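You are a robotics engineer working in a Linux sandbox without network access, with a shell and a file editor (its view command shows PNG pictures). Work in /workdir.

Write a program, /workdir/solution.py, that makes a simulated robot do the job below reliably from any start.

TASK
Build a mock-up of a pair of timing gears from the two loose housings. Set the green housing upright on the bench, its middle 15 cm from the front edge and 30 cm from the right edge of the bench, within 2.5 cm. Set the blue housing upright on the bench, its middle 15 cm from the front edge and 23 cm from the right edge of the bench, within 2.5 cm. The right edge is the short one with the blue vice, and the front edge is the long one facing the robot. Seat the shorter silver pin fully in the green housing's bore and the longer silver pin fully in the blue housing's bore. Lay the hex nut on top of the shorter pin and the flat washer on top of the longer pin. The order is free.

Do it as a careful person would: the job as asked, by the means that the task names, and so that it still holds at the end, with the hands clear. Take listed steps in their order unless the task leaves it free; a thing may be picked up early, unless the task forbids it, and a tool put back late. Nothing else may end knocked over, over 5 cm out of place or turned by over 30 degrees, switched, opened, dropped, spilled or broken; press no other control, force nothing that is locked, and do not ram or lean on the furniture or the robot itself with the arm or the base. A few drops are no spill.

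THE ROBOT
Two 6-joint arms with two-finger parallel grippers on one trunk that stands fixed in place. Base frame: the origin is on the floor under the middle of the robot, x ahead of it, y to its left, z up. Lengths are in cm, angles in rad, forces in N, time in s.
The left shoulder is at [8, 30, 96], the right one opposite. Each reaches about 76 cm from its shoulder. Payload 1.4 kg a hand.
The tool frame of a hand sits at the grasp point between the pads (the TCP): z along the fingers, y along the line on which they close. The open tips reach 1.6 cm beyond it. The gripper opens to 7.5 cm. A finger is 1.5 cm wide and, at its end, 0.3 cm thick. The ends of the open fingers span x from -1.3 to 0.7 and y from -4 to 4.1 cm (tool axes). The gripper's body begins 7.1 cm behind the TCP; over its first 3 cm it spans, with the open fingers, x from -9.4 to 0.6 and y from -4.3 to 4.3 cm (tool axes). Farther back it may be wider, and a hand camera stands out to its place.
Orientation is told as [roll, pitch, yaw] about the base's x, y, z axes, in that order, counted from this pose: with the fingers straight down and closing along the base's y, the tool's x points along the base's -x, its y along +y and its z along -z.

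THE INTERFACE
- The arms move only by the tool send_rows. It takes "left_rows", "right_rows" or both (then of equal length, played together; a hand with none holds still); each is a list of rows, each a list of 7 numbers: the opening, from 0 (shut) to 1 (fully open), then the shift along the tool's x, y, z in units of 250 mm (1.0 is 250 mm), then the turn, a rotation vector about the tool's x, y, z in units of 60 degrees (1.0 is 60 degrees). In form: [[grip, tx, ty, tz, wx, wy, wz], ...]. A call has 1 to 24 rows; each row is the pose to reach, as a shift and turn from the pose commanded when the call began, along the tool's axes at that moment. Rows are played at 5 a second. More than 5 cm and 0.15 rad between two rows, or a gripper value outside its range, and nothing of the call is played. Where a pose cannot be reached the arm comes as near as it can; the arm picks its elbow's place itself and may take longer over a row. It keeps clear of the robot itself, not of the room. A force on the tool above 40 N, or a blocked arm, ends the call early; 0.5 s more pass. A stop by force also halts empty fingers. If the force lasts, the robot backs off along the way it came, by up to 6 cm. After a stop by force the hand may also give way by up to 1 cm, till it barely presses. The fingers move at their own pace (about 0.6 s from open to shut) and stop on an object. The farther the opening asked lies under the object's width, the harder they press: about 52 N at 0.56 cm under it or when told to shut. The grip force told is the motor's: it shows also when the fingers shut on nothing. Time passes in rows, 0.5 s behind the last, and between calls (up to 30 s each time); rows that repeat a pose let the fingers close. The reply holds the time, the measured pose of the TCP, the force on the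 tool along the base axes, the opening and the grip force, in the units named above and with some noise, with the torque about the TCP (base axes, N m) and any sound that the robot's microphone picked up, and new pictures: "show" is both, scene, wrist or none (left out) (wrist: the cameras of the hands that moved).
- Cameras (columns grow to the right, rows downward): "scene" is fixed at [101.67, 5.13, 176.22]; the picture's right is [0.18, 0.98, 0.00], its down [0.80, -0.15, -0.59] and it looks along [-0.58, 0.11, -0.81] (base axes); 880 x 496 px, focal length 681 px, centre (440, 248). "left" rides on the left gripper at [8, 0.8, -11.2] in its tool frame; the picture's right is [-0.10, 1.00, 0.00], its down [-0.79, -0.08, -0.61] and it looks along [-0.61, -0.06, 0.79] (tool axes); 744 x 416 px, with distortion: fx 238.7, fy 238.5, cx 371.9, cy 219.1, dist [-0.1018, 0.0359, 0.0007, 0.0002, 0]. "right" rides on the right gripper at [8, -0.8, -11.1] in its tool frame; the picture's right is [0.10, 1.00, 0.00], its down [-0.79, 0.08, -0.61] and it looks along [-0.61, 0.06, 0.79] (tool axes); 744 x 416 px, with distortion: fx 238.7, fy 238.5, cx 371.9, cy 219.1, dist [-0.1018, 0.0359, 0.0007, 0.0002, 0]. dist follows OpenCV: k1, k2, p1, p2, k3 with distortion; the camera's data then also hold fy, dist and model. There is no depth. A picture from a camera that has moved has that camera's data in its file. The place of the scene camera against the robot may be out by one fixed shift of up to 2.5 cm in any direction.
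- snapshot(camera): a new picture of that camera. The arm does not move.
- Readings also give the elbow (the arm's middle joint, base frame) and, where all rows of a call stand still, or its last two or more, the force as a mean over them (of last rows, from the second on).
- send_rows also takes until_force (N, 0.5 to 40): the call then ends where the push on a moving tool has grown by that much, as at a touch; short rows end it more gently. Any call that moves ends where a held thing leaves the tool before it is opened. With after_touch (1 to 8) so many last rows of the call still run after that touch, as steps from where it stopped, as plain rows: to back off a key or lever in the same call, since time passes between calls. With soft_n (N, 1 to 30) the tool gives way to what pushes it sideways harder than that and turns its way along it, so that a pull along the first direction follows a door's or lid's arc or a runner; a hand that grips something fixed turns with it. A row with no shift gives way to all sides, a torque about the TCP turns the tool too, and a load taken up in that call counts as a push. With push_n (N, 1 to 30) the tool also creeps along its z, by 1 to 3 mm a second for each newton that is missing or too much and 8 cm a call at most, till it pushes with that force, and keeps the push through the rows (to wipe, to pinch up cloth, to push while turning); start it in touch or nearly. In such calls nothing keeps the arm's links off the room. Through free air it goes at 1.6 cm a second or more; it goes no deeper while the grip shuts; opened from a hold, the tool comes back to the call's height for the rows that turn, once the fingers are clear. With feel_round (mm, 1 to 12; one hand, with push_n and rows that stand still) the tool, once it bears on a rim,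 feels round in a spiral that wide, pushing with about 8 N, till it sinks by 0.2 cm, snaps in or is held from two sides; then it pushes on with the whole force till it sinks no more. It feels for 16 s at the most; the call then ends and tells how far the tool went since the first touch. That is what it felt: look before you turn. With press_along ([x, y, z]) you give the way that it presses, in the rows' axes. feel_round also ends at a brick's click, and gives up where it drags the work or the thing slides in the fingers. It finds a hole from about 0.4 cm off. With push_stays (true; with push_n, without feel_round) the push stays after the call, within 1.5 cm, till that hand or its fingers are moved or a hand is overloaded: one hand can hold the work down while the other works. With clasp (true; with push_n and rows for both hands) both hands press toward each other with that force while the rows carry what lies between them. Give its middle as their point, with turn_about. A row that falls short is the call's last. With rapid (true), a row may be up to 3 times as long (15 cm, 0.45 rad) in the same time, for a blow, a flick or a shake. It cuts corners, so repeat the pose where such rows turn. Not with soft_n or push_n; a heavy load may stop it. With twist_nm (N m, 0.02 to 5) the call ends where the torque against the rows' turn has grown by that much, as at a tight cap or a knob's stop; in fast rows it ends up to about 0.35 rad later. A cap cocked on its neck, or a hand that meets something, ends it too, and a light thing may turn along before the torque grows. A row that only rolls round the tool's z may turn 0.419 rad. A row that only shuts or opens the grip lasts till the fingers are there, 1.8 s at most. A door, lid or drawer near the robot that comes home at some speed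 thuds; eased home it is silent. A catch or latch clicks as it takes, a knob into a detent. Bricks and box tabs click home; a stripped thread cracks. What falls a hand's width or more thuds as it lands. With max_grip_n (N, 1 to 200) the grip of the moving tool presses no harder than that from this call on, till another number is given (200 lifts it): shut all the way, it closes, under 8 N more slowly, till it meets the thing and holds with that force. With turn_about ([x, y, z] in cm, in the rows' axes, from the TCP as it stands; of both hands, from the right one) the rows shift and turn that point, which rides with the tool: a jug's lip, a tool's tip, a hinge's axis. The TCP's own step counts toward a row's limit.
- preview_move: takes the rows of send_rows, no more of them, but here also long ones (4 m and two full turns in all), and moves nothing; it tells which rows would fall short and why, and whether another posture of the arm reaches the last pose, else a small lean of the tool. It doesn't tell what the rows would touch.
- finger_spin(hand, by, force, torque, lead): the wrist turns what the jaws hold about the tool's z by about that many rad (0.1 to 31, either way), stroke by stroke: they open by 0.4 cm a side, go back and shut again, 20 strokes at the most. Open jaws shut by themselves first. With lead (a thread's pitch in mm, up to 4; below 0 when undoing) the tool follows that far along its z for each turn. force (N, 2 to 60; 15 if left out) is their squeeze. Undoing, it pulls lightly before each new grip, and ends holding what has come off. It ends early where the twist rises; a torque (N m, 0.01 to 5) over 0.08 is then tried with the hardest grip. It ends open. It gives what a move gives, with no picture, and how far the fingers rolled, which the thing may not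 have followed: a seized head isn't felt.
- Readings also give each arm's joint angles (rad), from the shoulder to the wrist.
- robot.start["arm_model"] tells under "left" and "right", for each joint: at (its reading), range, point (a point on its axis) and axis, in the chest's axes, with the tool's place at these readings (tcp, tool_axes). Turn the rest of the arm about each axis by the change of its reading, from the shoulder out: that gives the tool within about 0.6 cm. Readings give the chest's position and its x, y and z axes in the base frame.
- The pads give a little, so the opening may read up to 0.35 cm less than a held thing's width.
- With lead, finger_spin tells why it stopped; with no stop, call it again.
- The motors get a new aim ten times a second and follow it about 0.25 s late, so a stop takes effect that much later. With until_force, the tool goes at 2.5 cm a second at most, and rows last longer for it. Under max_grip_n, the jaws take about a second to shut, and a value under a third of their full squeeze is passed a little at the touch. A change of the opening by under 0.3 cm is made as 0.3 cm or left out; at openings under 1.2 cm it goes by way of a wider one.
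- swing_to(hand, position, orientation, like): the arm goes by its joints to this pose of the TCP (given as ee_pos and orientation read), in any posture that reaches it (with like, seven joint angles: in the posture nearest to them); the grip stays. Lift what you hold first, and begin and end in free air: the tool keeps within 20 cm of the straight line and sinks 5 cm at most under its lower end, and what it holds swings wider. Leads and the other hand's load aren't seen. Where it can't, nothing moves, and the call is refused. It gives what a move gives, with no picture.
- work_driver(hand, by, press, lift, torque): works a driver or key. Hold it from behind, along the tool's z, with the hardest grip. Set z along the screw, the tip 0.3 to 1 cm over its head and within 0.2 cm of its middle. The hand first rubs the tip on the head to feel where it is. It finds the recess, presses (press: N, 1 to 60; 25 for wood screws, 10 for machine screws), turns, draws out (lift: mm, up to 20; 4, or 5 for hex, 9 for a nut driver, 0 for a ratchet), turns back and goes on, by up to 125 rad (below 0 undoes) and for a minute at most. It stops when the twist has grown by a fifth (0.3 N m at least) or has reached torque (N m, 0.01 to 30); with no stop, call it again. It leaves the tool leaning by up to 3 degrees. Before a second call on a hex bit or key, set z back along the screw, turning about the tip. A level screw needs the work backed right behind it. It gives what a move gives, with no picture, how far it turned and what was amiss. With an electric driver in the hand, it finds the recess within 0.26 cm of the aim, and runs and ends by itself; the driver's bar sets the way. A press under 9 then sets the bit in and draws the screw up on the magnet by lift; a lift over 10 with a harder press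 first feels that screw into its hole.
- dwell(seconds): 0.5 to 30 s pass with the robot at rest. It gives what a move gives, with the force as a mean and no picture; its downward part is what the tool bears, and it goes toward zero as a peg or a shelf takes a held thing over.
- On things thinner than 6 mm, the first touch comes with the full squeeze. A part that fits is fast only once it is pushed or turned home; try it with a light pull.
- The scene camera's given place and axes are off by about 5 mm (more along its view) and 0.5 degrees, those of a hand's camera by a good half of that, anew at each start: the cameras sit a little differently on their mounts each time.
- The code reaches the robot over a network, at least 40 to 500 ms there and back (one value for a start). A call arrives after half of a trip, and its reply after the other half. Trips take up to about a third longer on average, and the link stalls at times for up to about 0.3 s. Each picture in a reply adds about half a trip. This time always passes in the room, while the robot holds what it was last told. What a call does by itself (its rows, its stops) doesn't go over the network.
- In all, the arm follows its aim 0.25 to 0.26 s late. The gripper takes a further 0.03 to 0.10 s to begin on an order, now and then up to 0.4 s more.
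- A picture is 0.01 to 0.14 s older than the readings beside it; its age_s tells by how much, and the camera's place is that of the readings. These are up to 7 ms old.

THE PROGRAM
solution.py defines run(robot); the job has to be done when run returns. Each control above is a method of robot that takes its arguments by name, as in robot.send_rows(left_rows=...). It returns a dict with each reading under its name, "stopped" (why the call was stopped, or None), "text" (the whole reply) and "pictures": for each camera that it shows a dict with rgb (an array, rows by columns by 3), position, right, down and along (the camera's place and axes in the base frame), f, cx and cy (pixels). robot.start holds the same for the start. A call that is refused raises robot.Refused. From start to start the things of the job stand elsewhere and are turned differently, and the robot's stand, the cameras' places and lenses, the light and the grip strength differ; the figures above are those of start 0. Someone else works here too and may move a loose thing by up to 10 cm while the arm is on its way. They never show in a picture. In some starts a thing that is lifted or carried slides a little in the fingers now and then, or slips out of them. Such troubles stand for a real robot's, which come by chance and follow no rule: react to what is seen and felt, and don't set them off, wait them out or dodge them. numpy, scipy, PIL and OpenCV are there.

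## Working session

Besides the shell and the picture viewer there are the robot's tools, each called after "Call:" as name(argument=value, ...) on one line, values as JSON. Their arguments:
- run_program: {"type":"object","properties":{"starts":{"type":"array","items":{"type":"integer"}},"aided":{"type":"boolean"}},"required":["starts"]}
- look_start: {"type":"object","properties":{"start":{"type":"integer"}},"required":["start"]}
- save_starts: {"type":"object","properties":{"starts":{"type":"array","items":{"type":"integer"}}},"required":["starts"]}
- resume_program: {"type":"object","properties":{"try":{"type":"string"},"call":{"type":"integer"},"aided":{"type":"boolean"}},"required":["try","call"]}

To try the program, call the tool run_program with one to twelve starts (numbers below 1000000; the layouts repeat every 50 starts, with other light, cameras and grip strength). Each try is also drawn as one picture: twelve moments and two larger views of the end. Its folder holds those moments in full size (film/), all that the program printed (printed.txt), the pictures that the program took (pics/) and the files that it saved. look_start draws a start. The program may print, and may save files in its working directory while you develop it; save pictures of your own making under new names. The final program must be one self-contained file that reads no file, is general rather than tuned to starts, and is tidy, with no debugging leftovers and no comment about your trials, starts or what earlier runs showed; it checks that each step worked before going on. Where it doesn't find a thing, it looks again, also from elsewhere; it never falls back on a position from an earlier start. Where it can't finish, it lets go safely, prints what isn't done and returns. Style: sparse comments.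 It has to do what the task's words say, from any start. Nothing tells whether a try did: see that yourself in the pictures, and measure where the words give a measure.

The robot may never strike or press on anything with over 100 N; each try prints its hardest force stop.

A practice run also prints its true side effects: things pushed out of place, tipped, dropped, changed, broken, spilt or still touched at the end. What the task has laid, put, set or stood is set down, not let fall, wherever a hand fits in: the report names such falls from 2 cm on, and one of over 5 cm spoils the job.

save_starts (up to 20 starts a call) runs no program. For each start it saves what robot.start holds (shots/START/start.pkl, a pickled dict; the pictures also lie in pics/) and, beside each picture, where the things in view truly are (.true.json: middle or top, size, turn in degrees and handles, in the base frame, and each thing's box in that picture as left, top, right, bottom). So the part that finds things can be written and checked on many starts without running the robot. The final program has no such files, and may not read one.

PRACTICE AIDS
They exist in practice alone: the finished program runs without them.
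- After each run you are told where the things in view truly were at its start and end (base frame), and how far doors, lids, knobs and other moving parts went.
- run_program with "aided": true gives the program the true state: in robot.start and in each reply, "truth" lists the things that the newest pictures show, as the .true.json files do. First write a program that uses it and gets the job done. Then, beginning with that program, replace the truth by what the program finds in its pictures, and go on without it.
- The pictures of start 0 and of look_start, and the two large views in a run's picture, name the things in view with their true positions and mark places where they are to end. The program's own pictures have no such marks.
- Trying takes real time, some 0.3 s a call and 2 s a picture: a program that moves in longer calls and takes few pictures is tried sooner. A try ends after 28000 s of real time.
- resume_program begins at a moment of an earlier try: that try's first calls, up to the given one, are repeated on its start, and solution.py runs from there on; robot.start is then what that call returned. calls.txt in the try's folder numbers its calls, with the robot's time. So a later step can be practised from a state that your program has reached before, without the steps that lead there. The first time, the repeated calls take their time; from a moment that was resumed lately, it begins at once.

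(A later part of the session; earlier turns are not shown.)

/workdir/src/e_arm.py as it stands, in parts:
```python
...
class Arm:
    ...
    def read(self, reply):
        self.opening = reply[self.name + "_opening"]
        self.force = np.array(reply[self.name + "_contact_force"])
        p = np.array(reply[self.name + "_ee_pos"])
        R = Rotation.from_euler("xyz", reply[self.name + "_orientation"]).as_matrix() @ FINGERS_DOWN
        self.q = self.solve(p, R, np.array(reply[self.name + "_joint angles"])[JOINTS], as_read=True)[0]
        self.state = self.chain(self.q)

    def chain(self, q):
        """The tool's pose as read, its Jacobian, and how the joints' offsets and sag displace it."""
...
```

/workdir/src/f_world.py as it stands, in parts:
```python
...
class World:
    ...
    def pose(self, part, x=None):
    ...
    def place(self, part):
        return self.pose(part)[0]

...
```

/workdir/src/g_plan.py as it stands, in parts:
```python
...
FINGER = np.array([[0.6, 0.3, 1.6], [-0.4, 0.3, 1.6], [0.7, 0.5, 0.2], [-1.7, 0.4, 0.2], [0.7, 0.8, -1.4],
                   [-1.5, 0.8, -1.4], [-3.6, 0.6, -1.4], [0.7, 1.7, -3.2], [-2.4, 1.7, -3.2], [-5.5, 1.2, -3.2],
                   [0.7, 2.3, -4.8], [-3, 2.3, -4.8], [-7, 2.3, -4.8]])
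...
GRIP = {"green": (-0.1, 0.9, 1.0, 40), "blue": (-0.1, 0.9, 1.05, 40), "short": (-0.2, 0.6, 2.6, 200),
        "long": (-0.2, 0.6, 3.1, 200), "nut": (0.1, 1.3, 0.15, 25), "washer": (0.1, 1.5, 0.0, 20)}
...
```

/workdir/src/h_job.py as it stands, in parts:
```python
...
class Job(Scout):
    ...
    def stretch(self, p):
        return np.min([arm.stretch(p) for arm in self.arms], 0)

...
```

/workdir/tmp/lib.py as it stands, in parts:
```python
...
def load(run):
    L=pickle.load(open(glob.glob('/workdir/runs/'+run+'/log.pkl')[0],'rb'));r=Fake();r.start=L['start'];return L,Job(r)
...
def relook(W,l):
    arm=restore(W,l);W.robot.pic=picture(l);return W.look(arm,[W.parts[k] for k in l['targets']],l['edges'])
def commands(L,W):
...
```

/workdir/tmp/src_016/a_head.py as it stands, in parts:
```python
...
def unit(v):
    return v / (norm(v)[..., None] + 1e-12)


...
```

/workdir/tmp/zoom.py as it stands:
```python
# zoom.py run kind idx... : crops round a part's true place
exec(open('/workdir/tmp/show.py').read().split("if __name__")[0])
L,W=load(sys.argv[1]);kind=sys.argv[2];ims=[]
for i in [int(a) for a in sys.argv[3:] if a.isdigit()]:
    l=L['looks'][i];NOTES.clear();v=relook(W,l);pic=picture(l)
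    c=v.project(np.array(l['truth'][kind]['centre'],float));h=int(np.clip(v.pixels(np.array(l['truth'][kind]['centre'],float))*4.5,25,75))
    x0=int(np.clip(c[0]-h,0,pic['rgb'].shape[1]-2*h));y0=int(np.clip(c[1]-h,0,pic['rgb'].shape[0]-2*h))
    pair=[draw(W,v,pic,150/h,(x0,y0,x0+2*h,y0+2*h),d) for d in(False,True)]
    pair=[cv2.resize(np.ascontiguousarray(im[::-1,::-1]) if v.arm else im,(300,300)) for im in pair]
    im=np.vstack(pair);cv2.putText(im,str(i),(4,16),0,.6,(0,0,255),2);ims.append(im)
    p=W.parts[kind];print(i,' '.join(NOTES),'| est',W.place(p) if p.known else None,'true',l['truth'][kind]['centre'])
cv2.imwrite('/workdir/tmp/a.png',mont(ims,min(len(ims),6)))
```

Call:
run_program(starts=[50,51,52,53,54,55,56,57,58,59,61,62], aided=true)

```text
start 50: the program ran to its end; ended at 334 s after 205 calls; force stops 0; side effects: none; picture: runs/019_start50/film.png
truly, at the start (base frame, cm): spare bearing housing middle [44.5, 16.9, 83.0], turned -152.0 degrees; right bench top top [46.0, 29.0, 82.0], turned -90.0 degrees; chipped bearing housing middle [42.0, -21.0, 83.1], turned -90.0 degrees; short aluminium pin middle [55.3, 11.0, 84.4], turned -156.0 degrees; bore top [44.5, 16.9, 82.0], turned -132.0 degrees; aluminium pin middle [44.2, -27.0, 84.8], turned 174.0 degrees; bore top [42.0, -21.0, 82.0], turned -102.0 degrees; nut middle [37.9, -6.0, 82.4], turned -122.0 degrees; washer middle [40.3, -2.4, 82.1], turned 95.0 degrees; parts scale tare button middle [61.4, 20.5, 83.9], slid to -0.0 (shut 0.0, open 0.2); pad of batch cards middle [65.0, 45.0, 82.4], turned -93.0 degrees; parts scale middle [70.0, 26.0, 82.9], turned -90.0 degrees; sponge middle [64.0, 8.0, 83.6]
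truly, at the end (base frame, cm): spare bearing housing middle [47.0, -0.8, 83.0], turned -166.0 degrees; right bench top top [46.0, 29.0, 82.0], turned -90.0 degrees; chipped bearing housing middle [47.4, -8.3, 83.1], turned -76.0 degrees; short aluminium pin middle [47.0, -0.8, 84.4], turned 178.0 degrees; bore top [47.0, -0.8, 82.0], turned -146.0 degrees; aluminium pin middle [47.4, -8.3, 84.8], turned -162.0 degrees; bore top [47.4, -8.3, 82.0], turned -88.0 degrees; nut middle [47.1, -0.8, 87.2], turned -97.0 degrees; washer middle [47.3, -8.4, 87.8], turned 93.0 degrees; parts scale tare button middle [61.4, 20.5, 83.9], slid to -0.0 (shut 0.0, open 0.2); pad of batch cards middle [65.0, 45.0, 82.4], turned -93.0 degrees; vice jaw middle [70.0, -28.7, 88.4], slid to 0.0 (shut 0.0, open 8.0); vice screw bar middle [70.0, -37.5, 86.6], turned to 0.0 degrees (shut 0.0, open 200.0)
truly, parts that move: parts scale tare button slides from 0 (shut) to 2 (open) mm: -0 at the start, -0 to -0 on the way, -0 at the end; vice jaw slides from 0 (shut) to 80 (open) mm: 0 at the start, 0 to 0 on the way, 0 at the end; vice screw bar turns from 0 (shut) to 200 (open) degrees: 0 at the start, 0 to 0 on the way, 0 at the end; spray bottle trigger turns from 0 (shut) to 20 (open) degrees: -0 at the start, -0 to -0 on the way, -0 at the end
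blue 0.5 green 0.2 short 0.0 z2.4 long 0.0 z2.8 nut 0.1 z5.2 washer 0.1 z5.8
looks 59 cpu 19 []

start 51: the program ran to its end; ended at 424 s after 222 calls; force stops 0; side effects: none; picture: runs/019_start51/film.png
truly, at the start (base frame, cm): spare bearing housing middle [51.0, 22.7, 83.0], turned 173.0 degrees; right bench top top [56.0, 34.0, 82.0], turned -90.0 degrees; chipped bearing housing middle [50.5, -8.5, 83.1], turned -84.0 degrees; short aluminium pin middle [54.2, 11.2, 84.4], turned 82.0 degrees; bore top [51.0, 22.7, 82.0], turned -167.0 degrees; aluminium pin middle [62.0, -19.1, 84.8], turned 64.0 degrees; bore top [50.5, -8.5, 82.0], turned -96.0 degrees; nut middle [49.5, -2.5, 82.4], turned 127.0 degrees; washer middle [43.9, 2.4, 82.1], turned 80.0 degrees; vice screw bar middle [80.0, -32.5, 86.6], turned to 0.0 degrees (shut 0.0, open 200.0); vice jaw middle [80.0, -23.7, 88.4], slid to 0.0 (shut 0.0, open 8.0)
truly, at the end (base frame, cm): spare bearing housing middle [56.9, 4.0, 83.0], turned 156.0 degrees; right bench top top [56.0, 34.0, 82.0], turned -90.0 degrees; chipped bearing housing middle [57.0, -3.3, 83.1], turned -82.0 degrees; short aluminium pin middle [56.9, 3.9, 84.4], turned 89.0 degrees; bore top [56.9, 4.0, 82.0], turned 176.0 degrees; aluminium pin middle [57.0, -3.3, 84.8], turned 81.0 degrees; bore top [57.0, -3.3, 82.0], turned -94.0 degrees; nut middle [57.0, 4.2, 87.2], turned 153.0 degrees; washer middle [57.0, -3.3, 87.8], turned 68.0 degrees
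truly, parts that move: vice screw bar turns from 0 (shut) to 200 (open) degrees: 0 at the start, 0 to 0 on the way, 0 at the end; vice jaw slides from 0 (shut) to 80 (open) mm: 0 at the start, 0 to 0 on the way, 0 at the end; spray bottle trigger turns from 0 (shut) to 20 (open) degrees: -0 at the start, -0 to -0 on the way, -0 at the end; parts scale tare button slides from 0 (shut) to 2 (open) mm: -0 at the start, -0 to -0 on the way, -0 at the end
blue 0.3 green 0.1 short 0.1 z2.4 long 0.0 z2.8 nut 0.3 z5.2 washer 0.0 z5.8
looks 62 cpu 26 []

start 52: the program ran to its end; ended at 517 s after 271 calls; force stops 0; side effects: washer on the floor; washer was dropped, not set down; picture: runs/019_start52/film.png
truly, at the start (base frame, cm): spare bearing housing middle [55.8, 14.7, 83.0], turned 85.0 degrees; right bench top top [56.0, 29.0, 82.0], turned -90.0 degrees; chipped bearing housing middle [53.6, -15.6, 83.1], turned 158.0 degrees; short aluminium pin middle [62.9, 23.2, 84.4], turned 9.0 degrees; bore top [55.8, 14.7, 82.0], turned 105.0 degrees; aluminium pin middle [64.4, -6.1, 84.8], turned 74.0 degrees; bore top [53.6, -15.6, 82.0], turned 146.0 degrees; nut middle [47.7, 6.6, 82.4], turned -155.0 degrees; washer middle [43.8, -8.2, 82.1], turned 174.0 degrees; vice jaw middle [80.0, -28.7, 88.4], slid to 0.0 (shut 0.0, open 8.0); vice screw bar middle [80.0, -37.5, 86.6], turned to 0.0 degrees (shut 0.0, open 200.0)
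truly, at the end (base frame, cm): spare bearing housing middle [56.9, -0.9, 83.0], turned 70.0 degrees; right bench top top [56.0, 29.0, 82.0], turned -90.0 degrees; chipped bearing housing middle [56.8, -8.2, 83.1], turned 164.0 degrees; short aluminium pin middle [56.9, -1.0, 84.4], turned -16.0 degrees; bore top [56.9, -0.9, 82.0], turned 90.0 degrees; aluminium pin middle [56.8, -8.3, 84.8], turned 74.0 degrees; bore top [56.8, -8.2, 82.0], turned 152.0 degrees; nut middle [57.1, -1.1, 87.2], turned -151.0 degrees
truly, parts that move: vice jaw slides from 0 (shut) to 80 (open) mm: 0 at the start, 0 to 0 on the way, 0 at the end; vice screw bar turns from 0 (shut) to 200 (open) degrees: 0 at the start, 0 to 0 on the way, 0 at the end; spray bottle trigger turns from 0 (shut) to 20 (open) degrees: -0 at the start, -0 to -0 on the way, -0 at the end; parts scale tare button slides from 0 (shut) to 2 (open) mm: -0 at the start, -0 to -0 on the way, -0 at the end
Not done: the washer is not in its place (it was not found)
blue 0.3 green 0.1 short 0.1 z2.4 long 0.1 z2.8 nut 0.2 z5.2 washer 45.8 z-81.9
looks 97 cpu 68 ['washer the grip missed it', 'washer it was not found', 'washer it was not found', 'washer it was not found', 'washer it was not found']

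start 53: the program ran to its end; ended at 302 s after 189 calls; force stops 0; side effects: none; picture: runs/019_start53/film.png
truly, at the start (base frame, cm): spare bearing housing middle [42.3, 10.4, 83.0], turned -112.0 degrees; right bench top top [46.0, 29.0, 82.0], turned -90.0 degrees; chipped bearing housing middle [39.7, -16.7, 83.1], turned -94.0 degrees; short aluminium pin middle [45.2, 23.5, 84.4], turned 42.0 degrees; bore top [42.3, 10.4, 82.0], turned -92.0 degrees; aluminium pin middle [53.4, -23.0, 84.8], turned 9.0 degrees; bore top [39.7, -16.7, 82.0], turned -106.0 degrees; nut middle [41.2, -5.4, 82.4], turned 21.0 degrees; washer middle [33.1, -13.4, 82.1], turned -95.0 degrees; parts scale tare button middle [61.4, 20.5, 83.9], slid to -0.0 (shut 0.0, open 0.2); pad of batch cards middle [65.0, 45.0, 82.4], turned -93.0 degrees; parts scale middle [70.0, 26.0, 82.9], turned -90.0 degrees; sponge middle [64.0, 8.0, 83.6]
truly, at the end (base frame, cm): spare bearing housing middle [47.1, -0.8, 83.0], turned -132.0 degrees; right bench top top [46.0, 29.0, 82.0], turned -90.0 degrees; chipped bearing housing middle [46.9, -8.2, 83.1], turned -87.0 degrees; short aluminium pin middle [47.1, -0.8, 84.4], turned 14.0 degrees; bore top [47.1, -0.8, 82.0], turned -112.0 degrees; aluminium pin middle [46.9, -8.2, 84.8], turned 38.0 degrees; bore top [46.9, -8.2, 82.0], turned -99.0 degrees; nut middle [47.5, -0.9, 87.2], turned 24.0 degrees; washer middle [47.2, -8.2, 87.8], turned -110.0 degrees; parts scale tare button middle [61.4, 20.5, 83.9], slid to -0.0 (shut 0.0, open 0.2); pad of batch cards middle [65.0, 45.0, 82.4], turned -93.0 degrees
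truly, parts that move: parts scale tare button slides from 0 (shut) to 2 (open) mm: -0 at the start, -0 to -0 on the way, -0 at the end; vice jaw slides from 0 (shut) to 80 (open) mm: 0 at the start, 0 to 0 on the way, 0 at the end; vice screw bar turns from 0 (shut) to 200 (open) degrees: 0 at the start, 0 to 0 on the way, 0 at the end; spray bottle trigger turns from 0 (shut) to 20 (open) degrees: -0 at the start, -0 to -0 on the way, -0 at the end
blue 0.2 green 0.2 short 0.0 z2.4 long 0.0 z2.8 nut 0.4 z5.2 washer 0.3 z5.8
looks 56 cpu 18 []

start 54: the program ran to its end; ended at 324 s after 197 calls; force stops 0; side effects: none; picture: runs/019_start54/film.png
truly, at the start (base frame, cm): spare bearing housing middle [46.7, 13.0, 83.0], turned -102.0 degrees; right bench top top [51.0, 29.0, 82.0], turned -90.0 degrees; chipped bearing housing middle [48.4, -19.3, 83.1], turned 115.0 degrees; short aluminium pin middle [60.4, 1.9, 84.4], turned -162.0 degrees; bore top [46.7, 13.0, 82.0], turned -82.0 degrees; aluminium pin middle [60.4, -7.7, 84.8], turned -126.0 degrees; bore top [48.4, -19.3, 82.0], turned 103.0 degrees; nut middle [50.2, 5.7, 82.4], turned 122.0 degrees; washer middle [40.7, -15.2, 82.1], turned 156.0 degrees; parts scale tare button middle [66.4, 20.5, 83.9], slid to -0.0 (shut 0.0, open 0.2)
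truly, at the end (base frame, cm): spare bearing housing middle [52.1, -0.8, 83.0], turned -103.0 degrees; right bench top top [51.0, 29.0, 82.0], turned -90.0 degrees; chipped bearing housing middle [51.9, -8.4, 83.1], turned 126.0 degrees; short aluminium pin middle [52.1, -0.8, 84.4], turned -178.0 degrees; bore top [52.1, -0.8, 82.0], turned -83.0 degrees; aluminium pin middle [51.9, -8.4, 84.8], turned -104.0 degrees; bore top [51.9, -8.4, 82.0], turned 114.0 degrees; nut middle [52.1, -0.9, 87.2], turned 124.0 degrees; washer middle [51.8, -8.2, 87.8], turned 159.0 degrees; parts scale tare button middle [66.4, 20.5, 83.9], slid to -0.0 (shut 0.0, open 0.2)
truly, parts that move: parts scale tare button slides from 0 (shut) to 2 (open) mm: -0 at the start, -0 to -0 on the way, -0 at the end; vice jaw slides from 0 (shut) to 80 (open) mm: 0 at the start, 0 to 0 on the way, 0 at the end; vice screw bar turns from 0 (shut) to 200 (open) degrees: 0 at the start, 0 to 0 on the way, 0 at the end; spray bottle trigger turns from 0 (shut) to 20 (open) degrees: -0 at the start, -0 to -0 on the way, -0 at the end
blue 0.4 green 0.2 short 0.0 z2.4 long 0.0 z2.8 nut 0.1 z5.2 washer 0.2 z5.8
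looks 59 cpu 20 []

start 55: the program ran to its end; ended at 352 s after 216 calls; force stops 0; side effects: none; picture: runs/019_start55/film.png
truly, at the start (base frame, cm): spare bearing housing middle [49.2, 8.1, 83.0], turned -60.0 degrees; right bench top top [51.0, 24.0, 82.0], turned -90.0 degrees; chipped bearing housing middle [50.7, -26.7, 83.1], turned -176.0 degrees; short aluminium pin middle [59.5, -5.8, 84.4], turned 40.0 degrees; bore top [49.2, 8.1, 82.0], turned -40.0 degrees; aluminium pin middle [64.2, -29.9, 84.8], turned -177.0 degrees; bore top [50.7, -26.7, 82.0], turned 172.0 degrees; nut middle [49.4, 1.2, 82.4], turned 83.0 degrees; washer middle [43.8, -13.2, 82.1], turned -57.0 degrees; parts scale tare button middle [66.4, 15.5, 83.9], slid to -0.0 (shut 0.0, open 0.2)
truly, at the end (base frame, cm): spare bearing housing middle [52.0, -5.9, 83.0], turned -74.0 degrees; right bench top top [51.0, 24.0, 82.0], turned -90.0 degrees; chipped bearing housing middle [52.4, -13.2, 83.1], turned -158.0 degrees; short aluminium pin middle [52.0, -5.9, 84.4], turned 43.0 degrees; bore top [52.0, -5.9, 82.0], turned -54.0 degrees; aluminium pin middle [52.3, -13.2, 84.8], turned -156.0 degrees; bore top [52.4, -13.2, 82.0], turned -170.0 degrees; nut middle [52.1, -6.4, 87.2], turned 21.0 degrees; washer middle [52.2, -13.4, 87.8], turned -57.0 degrees
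truly, parts that move: parts scale tare button slides from 0 (shut) to 2 (open) mm: -0 at the start, -0 to -0 on the way, -0 at the end; vice jaw slides from 0 (shut) to 80 (open) mm: 0 at the start, 0 to 0 on the way, 0 at the end; vice screw bar turns from 0 (shut) to 200 (open) degrees: 0 at the start, 0 to 0 on the way, 0 at the end; spray bottle trigger turns from 0 (shut) to 20 (open) degrees: -0 at the start, -0 to -0 on the way, -0 at the end; third right small parts cabinet drawer slides from 0 (shut) to 125 (open) mm: 0 at the start, 0 to 0 on the way, 0 at the end; bottom right small parts cabinet drawer slides from 0 (shut) to 125 (open) mm: 0 at the start, 0 to 0 on the way, 0 at the end
blue 0.4 green 0.1 short 0.0 z2.4 long 0.1 z2.8 nut 0.5 z5.2 washer 0.2 z5.8
looks 61 cpu 21 []

start 56: the program ran to its end; ended at 325 s after 204 calls; force stops 0; side effects: none; picture: runs/019_start56/film.png
truly, at the start (base frame, cm): spare bearing housing middle [46.8, 22.0, 83.0], turned 9.0 degrees; right bench top top [51.0, 29.0, 82.0], turned -90.0 degrees; chipped bearing housing middle [43.7, -19.0, 83.1], turned -37.0 degrees; short aluminium pin middle [51.4, 5.0, 84.4], turned -60.0 degrees; bore top [46.8, 22.0, 82.0], turned 29.0 degrees; aluminium pin middle [59.6, -14.0, 84.8], turned -75.0 degrees; bore top [43.7, -19.0, 82.0], turned -49.0 degrees; nut middle [38.3, 9.8, 82.4], turned -163.0 degrees; washer middle [39.7, -6.9, 82.1], turned 52.0 degrees; parts scale tare button middle [66.4, 20.5, 83.9], slid to -0.0 (shut 0.0, open 0.2)
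truly, at the end (base frame, cm): spare bearing housing middle [52.1, -1.1, 83.0], turned -34.0 degrees; right bench top top [51.0, 29.0, 82.0], turned -90.0 degrees; chipped bearing housing middle [52.0, -8.3, 83.1], turned -27.0 degrees; short aluminium pin middle [52.1, -1.1, 84.4], turned -64.0 degrees; bore top [52.1, -1.1, 82.0], turned -14.0 degrees; aluminium pin middle [51.9, -8.3, 84.8], turned -56.0 degrees; bore top [52.0, -8.3, 82.0], turned -39.0 degrees; nut middle [52.1, -1.4, 87.2], turned -154.0 degrees; washer middle [51.9, -8.5, 87.8], turned 41.0 degrees; parts scale tare button middle [66.4, 20.5, 83.9], slid to -0.0 (shut 0.0, open 0.2)
truly, parts that move: parts scale tare button slides from 0 (shut) to 2 (open) mm: -0 at the start, -0 to -0 on the way, -0 at the end; vice jaw slides from 0 (shut) to 80 (open) mm: 0 at the start, 0 to 0 on the way, 0 at the end; vice screw bar turns from 0 (shut) to 200 (open) degrees: 0 at the start, 0 to 0 on the way, 0 at the end; spray bottle trigger turns from 0 (shut) to 20 (open) degrees: -0 at the start, -0 to -0 on the way, -0 at the end
blue 0.3 green 0.1 short 0.0 z2.4 long 0.1 z2.8 nut 0.3 z5.2 washer 0.2 z5.8
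looks 57 cpu 19 []

start 57: the program ran to its end; ended at 344 s after 192 calls; force stops 0; side effects: none; picture: runs/019_start57/film.png
truly, at the start (base frame, cm): spare bearing housing middle [48.4, 28.6, 83.0], turned -76.0 degrees; right bench top top [51.0, 34.0, 82.0], turned -90.0 degrees; chipped bearing housing middle [45.4, -6.6, 83.1], turned 161.0 degrees; short aluminium pin middle [58.0, 31.0, 84.4], turned 67.0 degrees; bore top [48.4, 28.6, 82.0], turned -56.0 degrees; aluminium pin middle [59.3, -2.9, 84.8], turned 120.0 degrees; bore top [45.4, -6.6, 82.0], turned 149.0 degrees; nut middle [49.2, 15.3, 82.4], turned 64.0 degrees; washer middle [52.5, -12.1, 82.1], turned 133.0 degrees; vice screw bar middle [75.0, -32.5, 86.6], turned to 0.0 degrees (shut 0.0, open 200.0); vice jaw middle [75.0, -23.7, 88.4], slid to 0.0 (shut 0.0, open 8.0)
truly, at the end (base frame, cm): spare bearing housing middle [52.3, 4.2, 83.0], turned -105.0 degrees; right bench top top [51.0, 34.0, 82.0], turned -90.0 degrees; chipped bearing housing middle [52.1, -3.4, 83.1], turned 160.0 degrees; short aluminium pin middle [52.3, 4.2, 84.4], turned 35.0 degrees; bore top [52.3, 4.2, 82.0], turned -85.0 degrees; aluminium pin middle [52.2, -3.4, 84.8], turned 123.0 degrees; bore top [52.1, -3.4, 82.0], turned 148.0 degrees; nut middle [52.2, 4.1, 87.2], turned 60.0 degrees; washer middle [52.1, -3.2, 87.8], turned 140.0 degrees; parts scale tare button middle [66.4, 25.5, 83.9], slid to -0.0 (shut 0.0, open 0.2)
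truly, parts that move: vice screw bar turns from 0 (shut) to 200 (open) degrees: 0 at the start, 0 to 0 on the way, 0 at the end; vice jaw slides from 0 (shut) to 80 (open) mm: 0 at the start, 0 to 0 on the way, 0 at the end; parts scale tare button slides from 0 (shut) to 2 (open) mm: -0 at the start, -0 to -0 on the way, -0 at the end; spray bottle trigger turns from 0 (shut) to 20 (open) degrees: -0 at the start, -0 to -0 on the way, -0 at the end
blue 0.4 green 0.4 short 0.0 z2.4 long 0.1 z2.8 nut 0.1 z5.2 washer 0.2 z5.8
looks 56 cpu 19 []

start 58: the program ran to its end; ended at 348 s after 201 calls; force stops 0; side effects: none; picture: runs/019_start58/film.png
truly, at the start (base frame, cm): spare bearing housing middle [50.5, 20.1, 83.0], turned 71.0 degrees; right bench top top [56.0, 29.0, 82.0], turned -90.0 degrees; chipped bearing housing middle [48.2, -11.3, 83.1], turned -177.0 degrees; short aluminium pin middle [61.0, 12.7, 84.4], turned 119.0 degrees; bore top [50.5, 20.1, 82.0], turned 91.0 degrees; aluminium pin middle [60.8, -14.1, 84.8], turned 134.0 degrees; bore top [48.2, -11.3, 82.0], turned 171.0 degrees; nut middle [51.9, 8.0, 82.4], turned 62.0 degrees; washer middle [48.1, -5.5, 82.1], turned -45.0 degrees
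truly, at the end (base frame, cm): spare bearing housing middle [57.1, -0.9, 83.0], turned 53.0 degrees; right bench top top [56.0, 29.0, 82.0], turned -90.0 degrees; chipped bearing housing middle [57.1, -8.0, 83.1], turned -171.0 degrees; short aluminium pin middle [57.1, -0.9, 84.4], turned 106.0 degrees; bore top [57.1, -0.9, 82.0], turned 73.0 degrees; aluminium pin middle [57.0, -8.1, 84.8], turned 141.0 degrees; bore top [57.1, -8.0, 82.0], turned 177.0 degrees; nut middle [57.1, -1.0, 87.2], turned 56.0 degrees; washer middle [56.8, -8.3, 87.8], turned -51.0 degrees
truly, parts that move: vice jaw slides from 0 (shut) to 80 (open) mm: 0 at the start, 0 to 0 on the way, 0 at the end; spray bottle trigger turns from 0 (shut) to 20 (open) degrees: -0 at the start, -0 to -0 on the way, -0 at the end; parts scale tare button slides from 0 (shut) to 2 (open) mm: -0 at the start, -0 to -0 on the way, -0 at the end; vice screw bar turns from 0 (shut) to 200 (open) degrees: 0 at the start, 0 to 0 on the way, 0 at the end
blue 0.1 green 0.1 short 0.0 z2.4 long 0.1 z2.8 nut 0.1 z5.2 washer 0.3 z5.8
looks 59 cpu 22 []

start 59: the program ran to its end; ended at 417 s after 197 calls; force stops 0; side effects: none; picture: runs/019_start59/film.png
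truly, at the start (base frame, cm): spare bearing housing middle [46.9, 27.3, 83.0], turned 30.0 degrees; right bench top top [51.0, 34.0, 82.0], turned -90.0 degrees; chipped bearing housing middle [46.1, -11.9, 83.1], turned -92.0 degrees; short aluminium pin middle [58.2, 22.4, 84.4], turned 141.0 degrees; bore top [46.9, 27.3, 82.0], turned 50.0 degrees; aluminium pin middle [64.1, -18.4, 84.8], turned 25.0 degrees; bore top [46.1, -11.9, 82.0], turned -104.0 degrees; nut middle [41.5, 20.2, 82.4], turned 84.0 degrees; washer middle [38.4, -7.7, 82.1], turned 148.0 degrees; vice screw bar middle [75.0, -32.5, 86.6], turned to 0.0 degrees (shut 0.0, open 200.0); vice jaw middle [75.0, -23.7, 88.4], slid to 0.0 (shut 0.0, open 8.0)
truly, at the end (base frame, cm): spare bearing housing middle [51.6, 3.8, 83.0], turned 4.0 degrees; right bench top top [51.0, 34.0, 82.0], turned -90.0 degrees; chipped bearing housing middle [51.9, -3.2, 83.1], turned -86.0 degrees; short aluminium pin middle [51.6, 3.8, 84.4], turned 122.0 degrees; bore top [51.6, 3.8, 82.0], turned 24.0 degrees; aluminium pin middle [51.9, -3.2, 84.8], turned 54.0 degrees; bore top [51.9, -3.2, 82.0], turned -98.0 degrees; nut middle [51.5, 3.8, 87.2], turned 91.0 degrees; washer middle [51.8, -3.4, 87.8], turned 135.0 degrees; parts scale tare button middle [66.4, 25.5, 83.9], slid to -0.0 (shut 0.0, open 0.2)
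truly, parts that move: vice screw bar turns from 0 (shut) to 200 (open) degrees: 0 at the start, 0 to 0 on the way, 0 at the end; vice jaw slides from 0 (shut) to 80 (open) mm: 0 at the start, 0 to 0 on the way, 0 at the end; parts scale tare button slides from 0 (shut) to 2 (open) mm: -0 at the start, -0 to -0 on the way, -0 at the end; spray bottle trigger turns from 0 (shut) to 20 (open) degrees: -0 at the start, -0 to -0 on the way, -0 at the end; third right small parts cabinet drawer slides from 0 (shut) to 125 (open) mm: 0 at the start, 0 to 0 on the way, 0 at the end; bottom right small parts cabinet drawer slides from 0 (shut) to 125 (open) mm: 0 at the start, 0 to 0 on the way, 0 at the end
blue 0.2 green 0.4 short 0.0 z2.4 long 0.0 z2.8 nut 0.1 z5.2 washer 0.2 z5.8
looks 56 cpu 19 []

start 61: the program ran to its end; ended at 341 s after 207 calls; force stops 0; side effects: none; picture: runs/019_start61/film.png
truly, at the start (base frame, cm): spare bearing housing middle [41.7, 19.0, 83.0], turned 0.0 degrees; right bench top top [46.0, 29.0, 82.0], turned -90.0 degrees; chipped bearing housing middle [41.2, -22.5, 83.1], turned -168.0 degrees; short aluminium pin middle [51.6, 15.1, 84.4], turned -162.0 degrees; bore top [41.7, 19.0, 82.0], turned 20.0 degrees; aluminium pin middle [58.3, -12.2, 84.8], turned 103.0 degrees; bore top [41.2, -22.5, 82.0], turned -180.0 degrees; nut middle [41.3, -7.1, 82.4], turned -117.0 degrees; washer middle [39.0, -13.6, 82.1], turned -146.0 degrees; parts scale tare button middle [61.4, 20.5, 83.9], slid to -0.0 (shut 0.0, open 0.2); pad of batch cards middle [65.0, 45.0, 82.4], turned -93.0 degrees; parts scale middle [70.0, 26.0, 82.9], turned -90.0 degrees; sponge middle [64.0, 8.0, 83.6]
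truly, at the end (base frame, cm): spare bearing housing middle [47.0, -1.0, 83.0], turned -18.0 degrees; right bench top top [46.0, 29.0, 82.0], turned -90.0 degrees; chipped bearing housing middle [47.0, -8.3, 83.1], turned -152.0 degrees; short aluminium pin middle [47.0, -1.0, 84.4], turned 180.0 degrees; bore top [47.0, -1.0, 82.0], turned 2.0 degrees; aluminium pin middle [47.0, -8.3, 84.8], turned 131.0 degrees; bore top [47.0, -8.3, 82.0], turned -164.0 degrees; nut middle [46.7, -1.2, 87.2], turned -85.0 degrees; washer middle [46.8, -8.2, 87.8], turned -144.0 degrees; parts scale tare button middle [61.4, 20.5, 83.9], slid to -0.0 (shut 0.0, open 0.2); pad of batch cards middle [65.0, 45.0, 82.4], turned -93.0 degrees
truly, parts that move: parts scale tare button slides from 0 (shut) to 2 (open) mm: -0 at the start, -0 to -0 on the way, -0 at the end; vice jaw slides from 0 (shut) to 80 (open) mm: 0 at the start, 0 to 0 on the way, 0 at the end; vice screw bar turns from 0 (shut) to 200 (open) degrees: 0 at the start, 0 to 0 on the way, 0 at the end; spray bottle trigger turns from 0 (shut) to 20 (open) degrees: -0 at the start, -0 to -0 on the way, -0 at the end
blue 0.3 green 0.0 short 0.0 z2.4 long 0.0 z2.8 nut 0.4 z5.2 washer 0.2 z5.8
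looks 62 cpu 23 []

start 62: the program ran to its end; ended at 350 s after 195 calls; force stops 0; side effects: none; picture: runs/019_start62/film.png
truly, at the start (base frame, cm): spare bearing housing middle [41.7, 10.6, 83.0], turned -88.0 degrees; right bench top top [46.0, 29.0, 82.0], turned -90.0 degrees; chipped bearing housing middle [39.9, -13.5, 83.1], turned -3.0 degrees; short aluminium pin middle [42.9, 20.8, 84.4], turned -115.0 degrees; bore top [41.7, 10.6, 82.0], turned -68.0 degrees; aluminium pin middle [59.8, -25.3, 84.8], turned 24.0 degrees; bore top [39.9, -13.5, 82.0], turned -15.0 degrees; nut middle [34.0, 1.3, 82.4], turned -23.0 degrees; washer middle [36.9, -20.4, 82.1], turned -81.0 degrees; pad of batch cards middle [65.0, 45.0, 82.4], turned -93.0 degrees
truly, at the end (base frame, cm): spare bearing housing middle [47.0, -1.1, 83.0], turned -96.0 degrees; right bench top top [46.0, 29.0, 82.0], turned -90.0 degrees; chipped bearing housing middle [46.7, -8.3, 83.1], turned 0.0 degrees; short aluminium pin middle [47.0, -1.1, 84.4], turned -138.0 degrees; bore top [47.0, -1.1, 82.0], turned -76.0 degrees; aluminium pin middle [46.7, -8.2, 84.8], turned 46.0 degrees; bore top [46.7, -8.3, 82.0], turned -12.0 degrees; nut middle [47.4, -1.3, 87.2], turned 0.0 degrees; washer middle [46.5, -8.2, 87.8], turned -77.0 degrees; parts scale tare button middle [61.4, 20.5, 83.9], slid to -0.0 (shut 0.0, open 0.2); pad of batch cards middle [65.0, 45.0, 82.4], turned -93.0 degrees
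truly, parts that move: vice jaw slides from 0 (shut) to 80 (open) mm: 0 at the start, 0 to 0 on the way, 0 at the end; parts scale tare button slides from 0 (shut) to 2 (open) mm: -0 at the start, -0 to -0 on the way, -0 at the end; vice screw bar turns from 0 (shut) to 200 (open) degrees: 0 at the start, 0 to 0 on the way, 0 at the end; spray bottle trigger turns from 0 (shut) to 20 (open) degrees: -0 at the start, -0 to -0 on the way, -0 at the end
blue 0.4 green 0.1 short 0.0 z2.4 long 0.1 z2.8 nut 0.4 z5.2 washer 0.2 z5.8
looks 58 cpu 19 []
```

```bash
cd /workdir && sed -n '/plan washer/,+14p' runs/019_start52/out.txt | cut -c1-180 | head -24; cat tmp/t1.py; n=$(grep -m1 "plan washer" runs/019_start52/out.txt | cut -d' ' -f1); python3 tmp/t1.py 019_start52 $n $((n+20)) washer
```

```text
161 plan washer None right [15.   30.24 23.28 15.  ] cost 1.33
161 plan washer None right [15.   30.24 23.28 15.  ] cost 1.33
     L48 r gr 0.78/0.9 wa 0.34/1.8 jump [-0.1   0.05  0.09]
     L49 r wa 0.59/1.1 jump [-0.11  0.1  -0.11]
171 at [-0.07 -0.06  0.23] | T [-13.    0.1] z-0.03 tilt 0
172 grip 0.00 | T [39.6 23.1] z-82.03 tilt 0
174 TROUBLE washer the grip missed it | T [39.6 23.1] z-82.03 tilt 0
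     L50 s bl 0.79/0.4 gr 0.74/0.0 lo 0.70/0.6 sh 0.65/0.9 nu 0.50/0.2 wa 0.13/1.7 edges [ 0.01 -0.23] [10  3] jump 
177 find washer
     L51 r gr 0.78/0.0 wa 0.09/1.9 edges [0.01 0.07] [7 3] jump [0.02 0.02 0.05]
     L52 r bl 0.75/0.4 lo 0.40/0.6 wa 0.06/1.0 edges [-0.13   nan] [4] jump [0.   0.01 0.05]
     L53 r bl 0.65/1.2 gr 0.84/0.7 wa 0.18/3.1 edges [-0.04  0.1 ] [8 1] jump [0.02 0.15 0.  ]
     L54 r gr 0.59/0.4 sh 0.47/2.7 wa 0.13/2.3 edges [-0.05  0.1 ] [6 1] jump [-0.06  0.11  0.08]
     L55 s bl 0.81/0.5 gr 0.78/0.9 lo 0.68/0.1 sh 0.65/0.7 nu 0.52/0.9 edges [ 0.01 -0.27] [10  3] jump 
     L56 s bl 0.81/0.4 gr 0.76/0.0 lo 0.70/0.6 sh 0.65/0.9 nu 0.52/0.9 edges [ 0.01 -0.27] [10  3] jump 
exec(open('/workdir/tmp/lib.py').read())
run=sys.argv[1];a,b=int(sys.argv[2]),int(sys.argv[3]);kind=sys.argv[4]
L,W=load(run)
C=commands(L,W)
for c in C:
    if a<=c['i']<=b:
        l=[l for l in L['looks'] if l['call']<c['i']][-1]
        relook(W,l);arm=[x for x in W.arms if x.name==c['arm']][0]
        p,R=arm.pose(state=arm.chain(c['q']));pc=arm.pose(state=arm.chain(c['Q'][-1]))[0]
        T=np.array(c['T'][kind][0]);E=W.place(W.parts[kind])
        print(c['i'],'tip z %.2f'%((p+R@FINGER[0])[2]-82),'cmd-act',pc-p,'F',np.array(c['rep'][arm.name+'_contact_force']),'open',c['rep'][arm.name+'_opening'],c['rep'][arm.name+'_grasp_force'],'est in tool',(E-p)@R,'T',T,'E',E,c['T'][kind][1:])
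162 tip z 7.03 cmd-act [-0.2   0.21 -0.63] F [-4.3 -2.1  1.8] open 7.49 0.0 est in tool [ 2.46 -0.06  8.38] T [43.8 -8.2 82.1] E [43.54 -8.09 82.  ] (0, 174.0)
164 tip z 1.43 cmd-act [-0.12 -0.1  -0.59] F [-0.1 -0.4  1.2] open 4.99 0.0 est in tool [0.92 0.12 2.99] T [43.8 -8.2 82.1] E [43.56 -8.1  82.  ] (0, 174.0)
166 tip z 0.50 cmd-act [-0.24 -0.03 -0.64] F [0.  0.4 0.8] open 4.0 0.1 est in tool [ 0.65 -0.04  2.1 ] T [43.8 -8.2 82.1] E [43.58 -8.1  82.  ] (0, 174.0)
167 tip z 0.25 cmd-act [-0.27 -0.1  -0.53] F [-3.  -1.9  0.3] open 4.0 0.2 est in tool [ 0.37 -0.08  1.91] T [43.8 -8.2 82.1] E [43.58 -8.1  82.  ] (0, 174.0)
168 tip z 0.24 cmd-act [-0.01  0.02 -0.52] F [-5.2 -2.8  1.6] open 4.0 0.1 est in tool [ 0.38 -0.08  1.9 ] T [43.8 -8.2 82.1] E [43.58 -8.1  82.  ] (0, 174.0)
169 tip z 0.24 cmd-act [-0.01  0.01 -0.76] F [-4.4 -2.4  2.4] open 4.0 0.0 est in tool [ 0.38 -0.09  1.9 ] T [43.8 -8.2 82.1] E [43.58 -8.1  82.  ] (0, 174.0)
170 tip z 0.23 cmd-act [-0.01  0.01 -0.92] F [-3.4 -2.   2.8] open 4.0 0.0 est in tool [ 0.38 -0.09  1.89] T [43.8 -8.2 82.1] E [43.58 -8.1  82.  ] (0, 174.0)
171 tip z 0.22 cmd-act [-0.01  0.02 -1.08] F [-3.2 -1.7  3.4] open 4.0 0.1 est in tool [ 0.37 -0.09  1.88] T [43.8 -8.2 82.1] E [43.58 -8.1  82.  ] (0, 174.0)
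172 tip z 0.21 cmd-act [-0.39 -0.2  -1.08] F [0.8 1.7 5.3] open 0.0 14.0 est in tool [ 0.82 -0.08  1.76] T [96.4 14.8  0.1] E [43.58 -8.1  82.  ] (0, 58.0)
173 tip z 0.27 cmd-act [-0.69  0.27 -1.14] F [ 1.5 -1.6  3.7] open 4.0 0.0 est in tool [0.86 0.51 1.81] T [96.4 14.8  0.1] E [43.58 -8.1  82.  ] (0, 58.0)
174 tip z 4.34 cmd-act [0.07 0.4  0.9 ] F [-0.2  0.1 -1.9] open 4.0 0.0 est in tool [1.53 0.59 5.84] T [96.4 14.8  0.1] E [43.58 -8.1  82.  ] (0, 58.0)
175 tip z 8.13 cmd-act [0.07 0.22 0.91] F [ 1.1  0.5 -2.4] open 4.0 0.0 est in tool [2.53 0.58 9.49] T [96.4 14.8  0.1] E [43.58 -8.1  82.  ] (0, 58.0)
176 tip z 16.27 cmd-act [-0.29  0.01  0.16] F [2.8 0.3 1.4] open 7.51 0.0 est in tool [-14.71  24.55  19.63] T [96.4 14.8  0.1] E [43.58 -8.1  82.  ] (0, 58.0)
178 tip z 8.43 cmd-act [ 0.02  0.27 -0.17] F [-4.4 -2.6 -3. ] open 7.51 0.1 est in tool [-1.07 -0.12 10.55] T [96.4 14.8  0.1] E [43.58 -8.1  82.  ] (0, 58.0)
180 tip z 8.34 cmd-act [-0.11  0.07  0.35] F [3.  2.1 0.5] open 7.51 0.0 est in tool [-1.67  0.08 11.61] T [96.4 14.8  0.1] E [43.58 -8.11 82.  ] (0, 58.0)
```

```bash
cd /workdir && cat > tmp/wg.py <<'E'
# washer grips: geometry at the closing
exec(open('/workdir/tmp/lib.py').read())
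for run in sys.argv[1:]:
    L,W=load(run);C=commands(L,W);w=W.parts['washer']
    for j,c in enumerate(C):
        if c['kw'].get('max_grip_n')==GRIP['washer'][3]:
            k=[k for k,l in enumerate(L['looks']) if l['call']<c['i']][-1]
            relook(W,L['looks'][k]);arm=[x for x in W.arms if x.name==c['arm']][0]
            b=C[j-1];p0,R=arm.pose(state=arm.chain(b['q']));p1,R1=arm.pose(state=arm.chain(c['q']));pc=arm.pose(state=arm.chain(b['Q'][-1]))[0]
            E=W.place(w);out=unit(-R[:,0]*[1,1,0]);d=np.array(c['T']['washer'][0])-b['T']['washer'][0]
            held=[l for l in L['looks'][k+1:k+5] if l['state']['parts'][5]['holder']]
            h=''
            if held:
                relook(W,held[-1]);x=W.estimate.x[W.estimate.at['washer']];h='held x %.2f z %.2f'%(x[0],x[2])
            print(run[:3],run[9:].rjust(3),c['arm'][0],'r%.0f tilt %2.0f roll %4.1f'%(arm.stretch(p0),np.degrees(np.arcsin(R[:,2]@out)),np.degrees(R[2,1])),'tip %5.2f'%((p0+R@FINGER[0])[2]-82),'push %.2f'%(pc-p0)[2],'x %.2f'%((E-p0)@R)[0],'y %5.2f'%((E-p0)@R)[1],'hand out %5.2f up %5.2f'%((p1-p0)@out,(p1-p0)[2]),'washer out %5.2f'%(d@out),'open',c['rep'][arm.name+'_opening'],h)
E
python3 tmp/wg.py $(ls runs | grep -E '^01[5-9]')
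```

```text
015   1 r r51 tilt 20 roll -0.2 tip  0.27 push -1.28 x 0.70 y  0.02 hand out  0.06 up -0.03 washer out -0.02 open 2.24 held x 0.72 z 1.87
015   2 r r44 tilt 15 roll  0.1 tip  0.22 push -1.06 x 0.45 y  0.04 hand out  0.13 up -0.02 washer out  0.10 open 2.26 held x 0.47 z 1.88
015   2 r r56 tilt 30 roll -0.1 tip  5.70 push -0.41 x 0.57 y  0.02 hand out  0.18 up  0.03 washer out -0.77 open 0.0 
015   4 r r37 tilt 10 roll  0.2 tip  0.12 push -0.96 x 0.35 y  0.00 hand out  0.05 up  0.02 washer out -0.05 open 2.25 held x 0.34 z 1.88
015   5 r r41 tilt 10 roll -0.0 tip  0.15 push -0.44 x 0.44 y  0.04 hand out  0.08 up -0.02 washer out -0.09 open 2.27 held x 0.42 z 1.78
015   6 r r40 tilt 10 roll  0.0 tip  0.12 push -1.03 x 0.34 y -0.03 hand out  0.05 up  0.01 washer out -0.02 open 2.24 held x 0.43 z 1.78
015   7 r r49 tilt 11 roll -0.4 tip  0.04 push -0.47 x 0.71 y  0.01 hand out  0.10 up  0.01 washer out -0.28 open 2.02 held x 0.92 z 1.86
015   8 r r49 tilt 15 roll -0.1 tip  0.17 push -0.71 x 0.44 y -0.00 hand out  0.00 up -0.01 washer out  0.00 open 2.25 held x 0.32 z 1.89
015   9 r r40 tilt 10 roll -0.1 tip  0.10 push -0.60 x 0.41 y -0.04 hand out  0.06 up  0.02 washer out  0.06 open 2.3 held x 0.39 z 1.83
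016  10 r r47 tilt 10 roll  0.5 tip  0.40 push -1.14 x 0.29 y -0.06 hand out  0.13 up  0.00 washer out  0.05 open 2.28 held x 0.37 z 1.89
016  11 r r38 tilt 10 roll -0.1 tip  0.09 push -0.95 x 0.36 y -0.02 hand out  0.08 up -0.00 washer out  0.00 open 2.3 held x 0.52 z 1.77
016  12 r r33 tilt 10 roll  0.1 tip  0.01 push -0.77 x 0.26 y -0.02 hand out  0.11 up  0.00 washer out  0.00 open 2.28 held x 0.19 z 1.55
016   4 r r37 tilt 10 roll  0.4 tip  0.06 push -0.77 x 0.36 y -0.04 hand out  0.07 up -0.01 washer out  0.09 open 2.25 held x 0.47 z 1.71
017  10 r r47 tilt 10 roll  0.5 tip  0.46 push -1.50 x 0.44 y -0.03 hand out  0.12 up -0.02 washer out  0.02 open 2.28 held x 0.26 z 1.81
017  13 r r49 tilt 15 roll  0.3 tip  0.11 push -0.73 x 0.42 y -0.00 hand out  0.16 up  0.01 washer out  0.01 open 2.26 held x 0.47 z 1.76
017  14 r r37 tilt  9 roll  0.2 tip  0.00 push -0.84 x 0.24 y -0.00 hand out  0.08 up -0.01 washer out  0.08 open 2.25 held x 0.20 z 1.70
017  15 r r34 tilt 10 roll -0.5 tip  0.09 push -0.74 x 0.45 y  0.00 hand out  0.01 up -0.02 washer out  0.00 open 2.3 held x 0.51 z 1.72
017  16 r r37 tilt 10 roll -0.0 tip  0.11 push -0.94 x 0.25 y -0.07 hand out  0.05 up  0.04 washer out  0.10 open 2.25 held x 0.19 z 1.79
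017  17 r r48 tilt 15 roll  0.3 tip  0.17 push -1.19 x 0.40 y  0.08 hand out  0.12 up  0.03 washer out -0.03 open 2.24 held x 0.67 z 1.83
017  18 r r47 tilt 15 roll -0.0 tip  0.07 push -1.17 x 0.49 y -0.05 hand out  0.00 up -0.01 washer out  0.04 open 2.24 held x 0.50 z 1.72
017  19 r r38 tilt 10 roll -0.3 tip  0.09 push -0.89 x 0.42 y  0.12 hand out  0.06 up -0.01 washer out  0.04 open 2.27 held x 0.40 z 1.86
018   0 r r44 tilt 10 roll  0.2 tip  0.16 push -1.08 x 0.39 y  0.03 hand out  0.07 up  0.01 washer out  0.00 open 2.27 held x 0.47 z 1.96
018   3 r r32 tilt 10 roll  0.1 tip  0.10 push -0.89 x 0.32 y -0.06 hand out  0.06 up  0.02 washer out  0.33 open 2.27 held x 0.08 z 1.70
019  50 r r44 tilt 10 roll -0.2 tip  0.16 push -0.93 x 0.40 y -0.05 hand out  0.02 up -0.03 washer out  0.00 open 2.29 held x 0.26 z 1.76
019  51 r r51 tilt 20 roll  0.3 tip  0.20 push -1.14 x 0.57 y -0.05 hand out  0.04 up  0.02 washer out -0.01 open 2.25 held x 0.52 z 1.85
019  52 r r43 tilt 15 roll  0.3 tip  0.22 push -1.08 x 0.37 y -0.09 hand out  0.44 up -0.00 washer out 57.02 open 0.0 
019  53 r r32 tilt 10 roll -0.2 tip  0.04 push -0.84 x 0.13 y -0.03 hand out  0.03 up  0.04 washer out  0.19 open 2.25 held x 0.06 z 1.81
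019  54 r r37 tilt 10 roll  0.3 tip  0.09 push -0.60 x 0.39 y -0.08 hand out -0.01 up -0.02 washer out  0.00 open 2.24 held x 0.25 z 1.84
019  55 r r41 tilt 10 roll -0.3 tip -0.01 push -0.90 x 0.36 y  0.12 hand out  0.01 up  0.01 washer out  0.08 open 2.26 held x 0.25 z 1.71
019  56 r r40 tilt 10 roll -0.3 tip  0.26 push -1.21 x 0.39 y -0.05 hand out  0.01 up -0.01 washer out  0.03 open 2.24 held x 0.21 z 1.94
019  57 r r49 tilt 15 roll -0.3 tip  0.15 push -1.02 x 0.53 y  0.04 hand out  0.00 up -0.02 washer out  0.04 open 2.24 held x 0.70 z 1.86
019  58 r r49 tilt 15 roll -0.4 tip  0.12 push -1.14 x 0.53 y -0.02 hand out  0.12 up -0.02 washer out -0.03 open 2.24 held x 0.58 z 1.81
019  59 r r39 tilt  9 roll -0.1 tip  0.02 push -0.97 x 0.17 y -0.07 hand out  0.06 up  0.00 washer out  0.20 open 2.26 held x 0.15 z 1.65
019  61 r r38 tilt 10 roll  0.2 tip  0.09 push -0.92 x 0.36 y  0.01 hand out  0.05 up -0.01 washer out  0.00 open 2.29 held x 0.32 z 1.80
019  62 r r34 tilt 10 roll  0.0 tip  0.05 push -0.91 x 0.39 y -0.01 hand out  0.05 up -0.01 washer out  0.12 open 2.26 held x 0.22 z 1.78
```

```bash
cd /workdir && python3 tmp/zoom.py 019_start52 washer 48 49 && python3 tmp/show.py 019_start52 48 49 crop
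```

```text
48 gr 0.78/0.9 wa 0.34/1.8 | est [43.56 -8.1  82.  ] true [43.8, -8.2, 82.1]
49 wa 0.59/1.1 | est [43.58 -8.1  82.  ] true [43.8, -8.2, 82.1]
```

View /workdir/tmp/a.png

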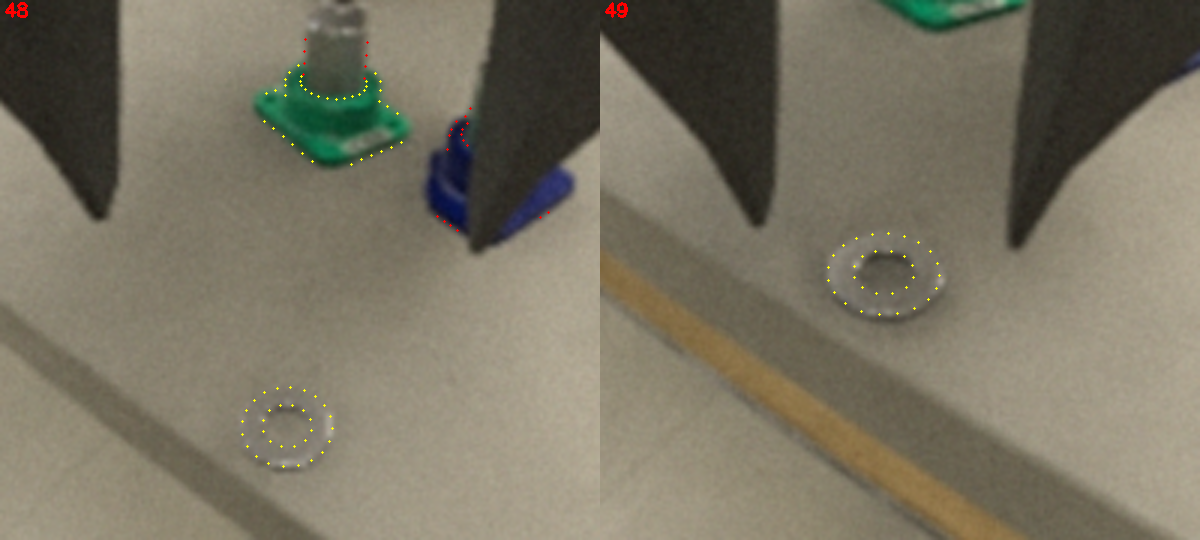

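```bash
cd /workdir && sed -n '168,174p' runs/019_start52/calls.txt | cut -c1-200; cat > solution.py <<'E'
import numpy as np
def run(robot):
    def tell(tag,r):
        w=[t for t in r.get('truth',[]) if t['name']=='washer']
        print(tag,r['right_ee_pos'],'F',r['right_contact_force'],'open',r['right_opening'],r['right_grasp_force'],w and (w[0]['centre'],w[0].get('tilt')))
    tell('start',robot.start)
    for g in (3.4,3.0,2.7,2.4):
        tell(g,robot.send_rows(right_rows=[[g/7.5,0,0,0,0,0,0]]*2,show='none',max_grip_n=20))
    tell('shut',robot.send_rows(right_rows=[[0,0,0,0,0,0,0]]*4,show='none',max_grip_n=20))
E
```

```text
168 302.8 s send_rows
169 304.1 s send_rows
170 305.4 s send_rows
171 306.6 s send_rows
172 310.3 s send_rows
173 311.4 s send_rows
174 314.0 s send_rows
```

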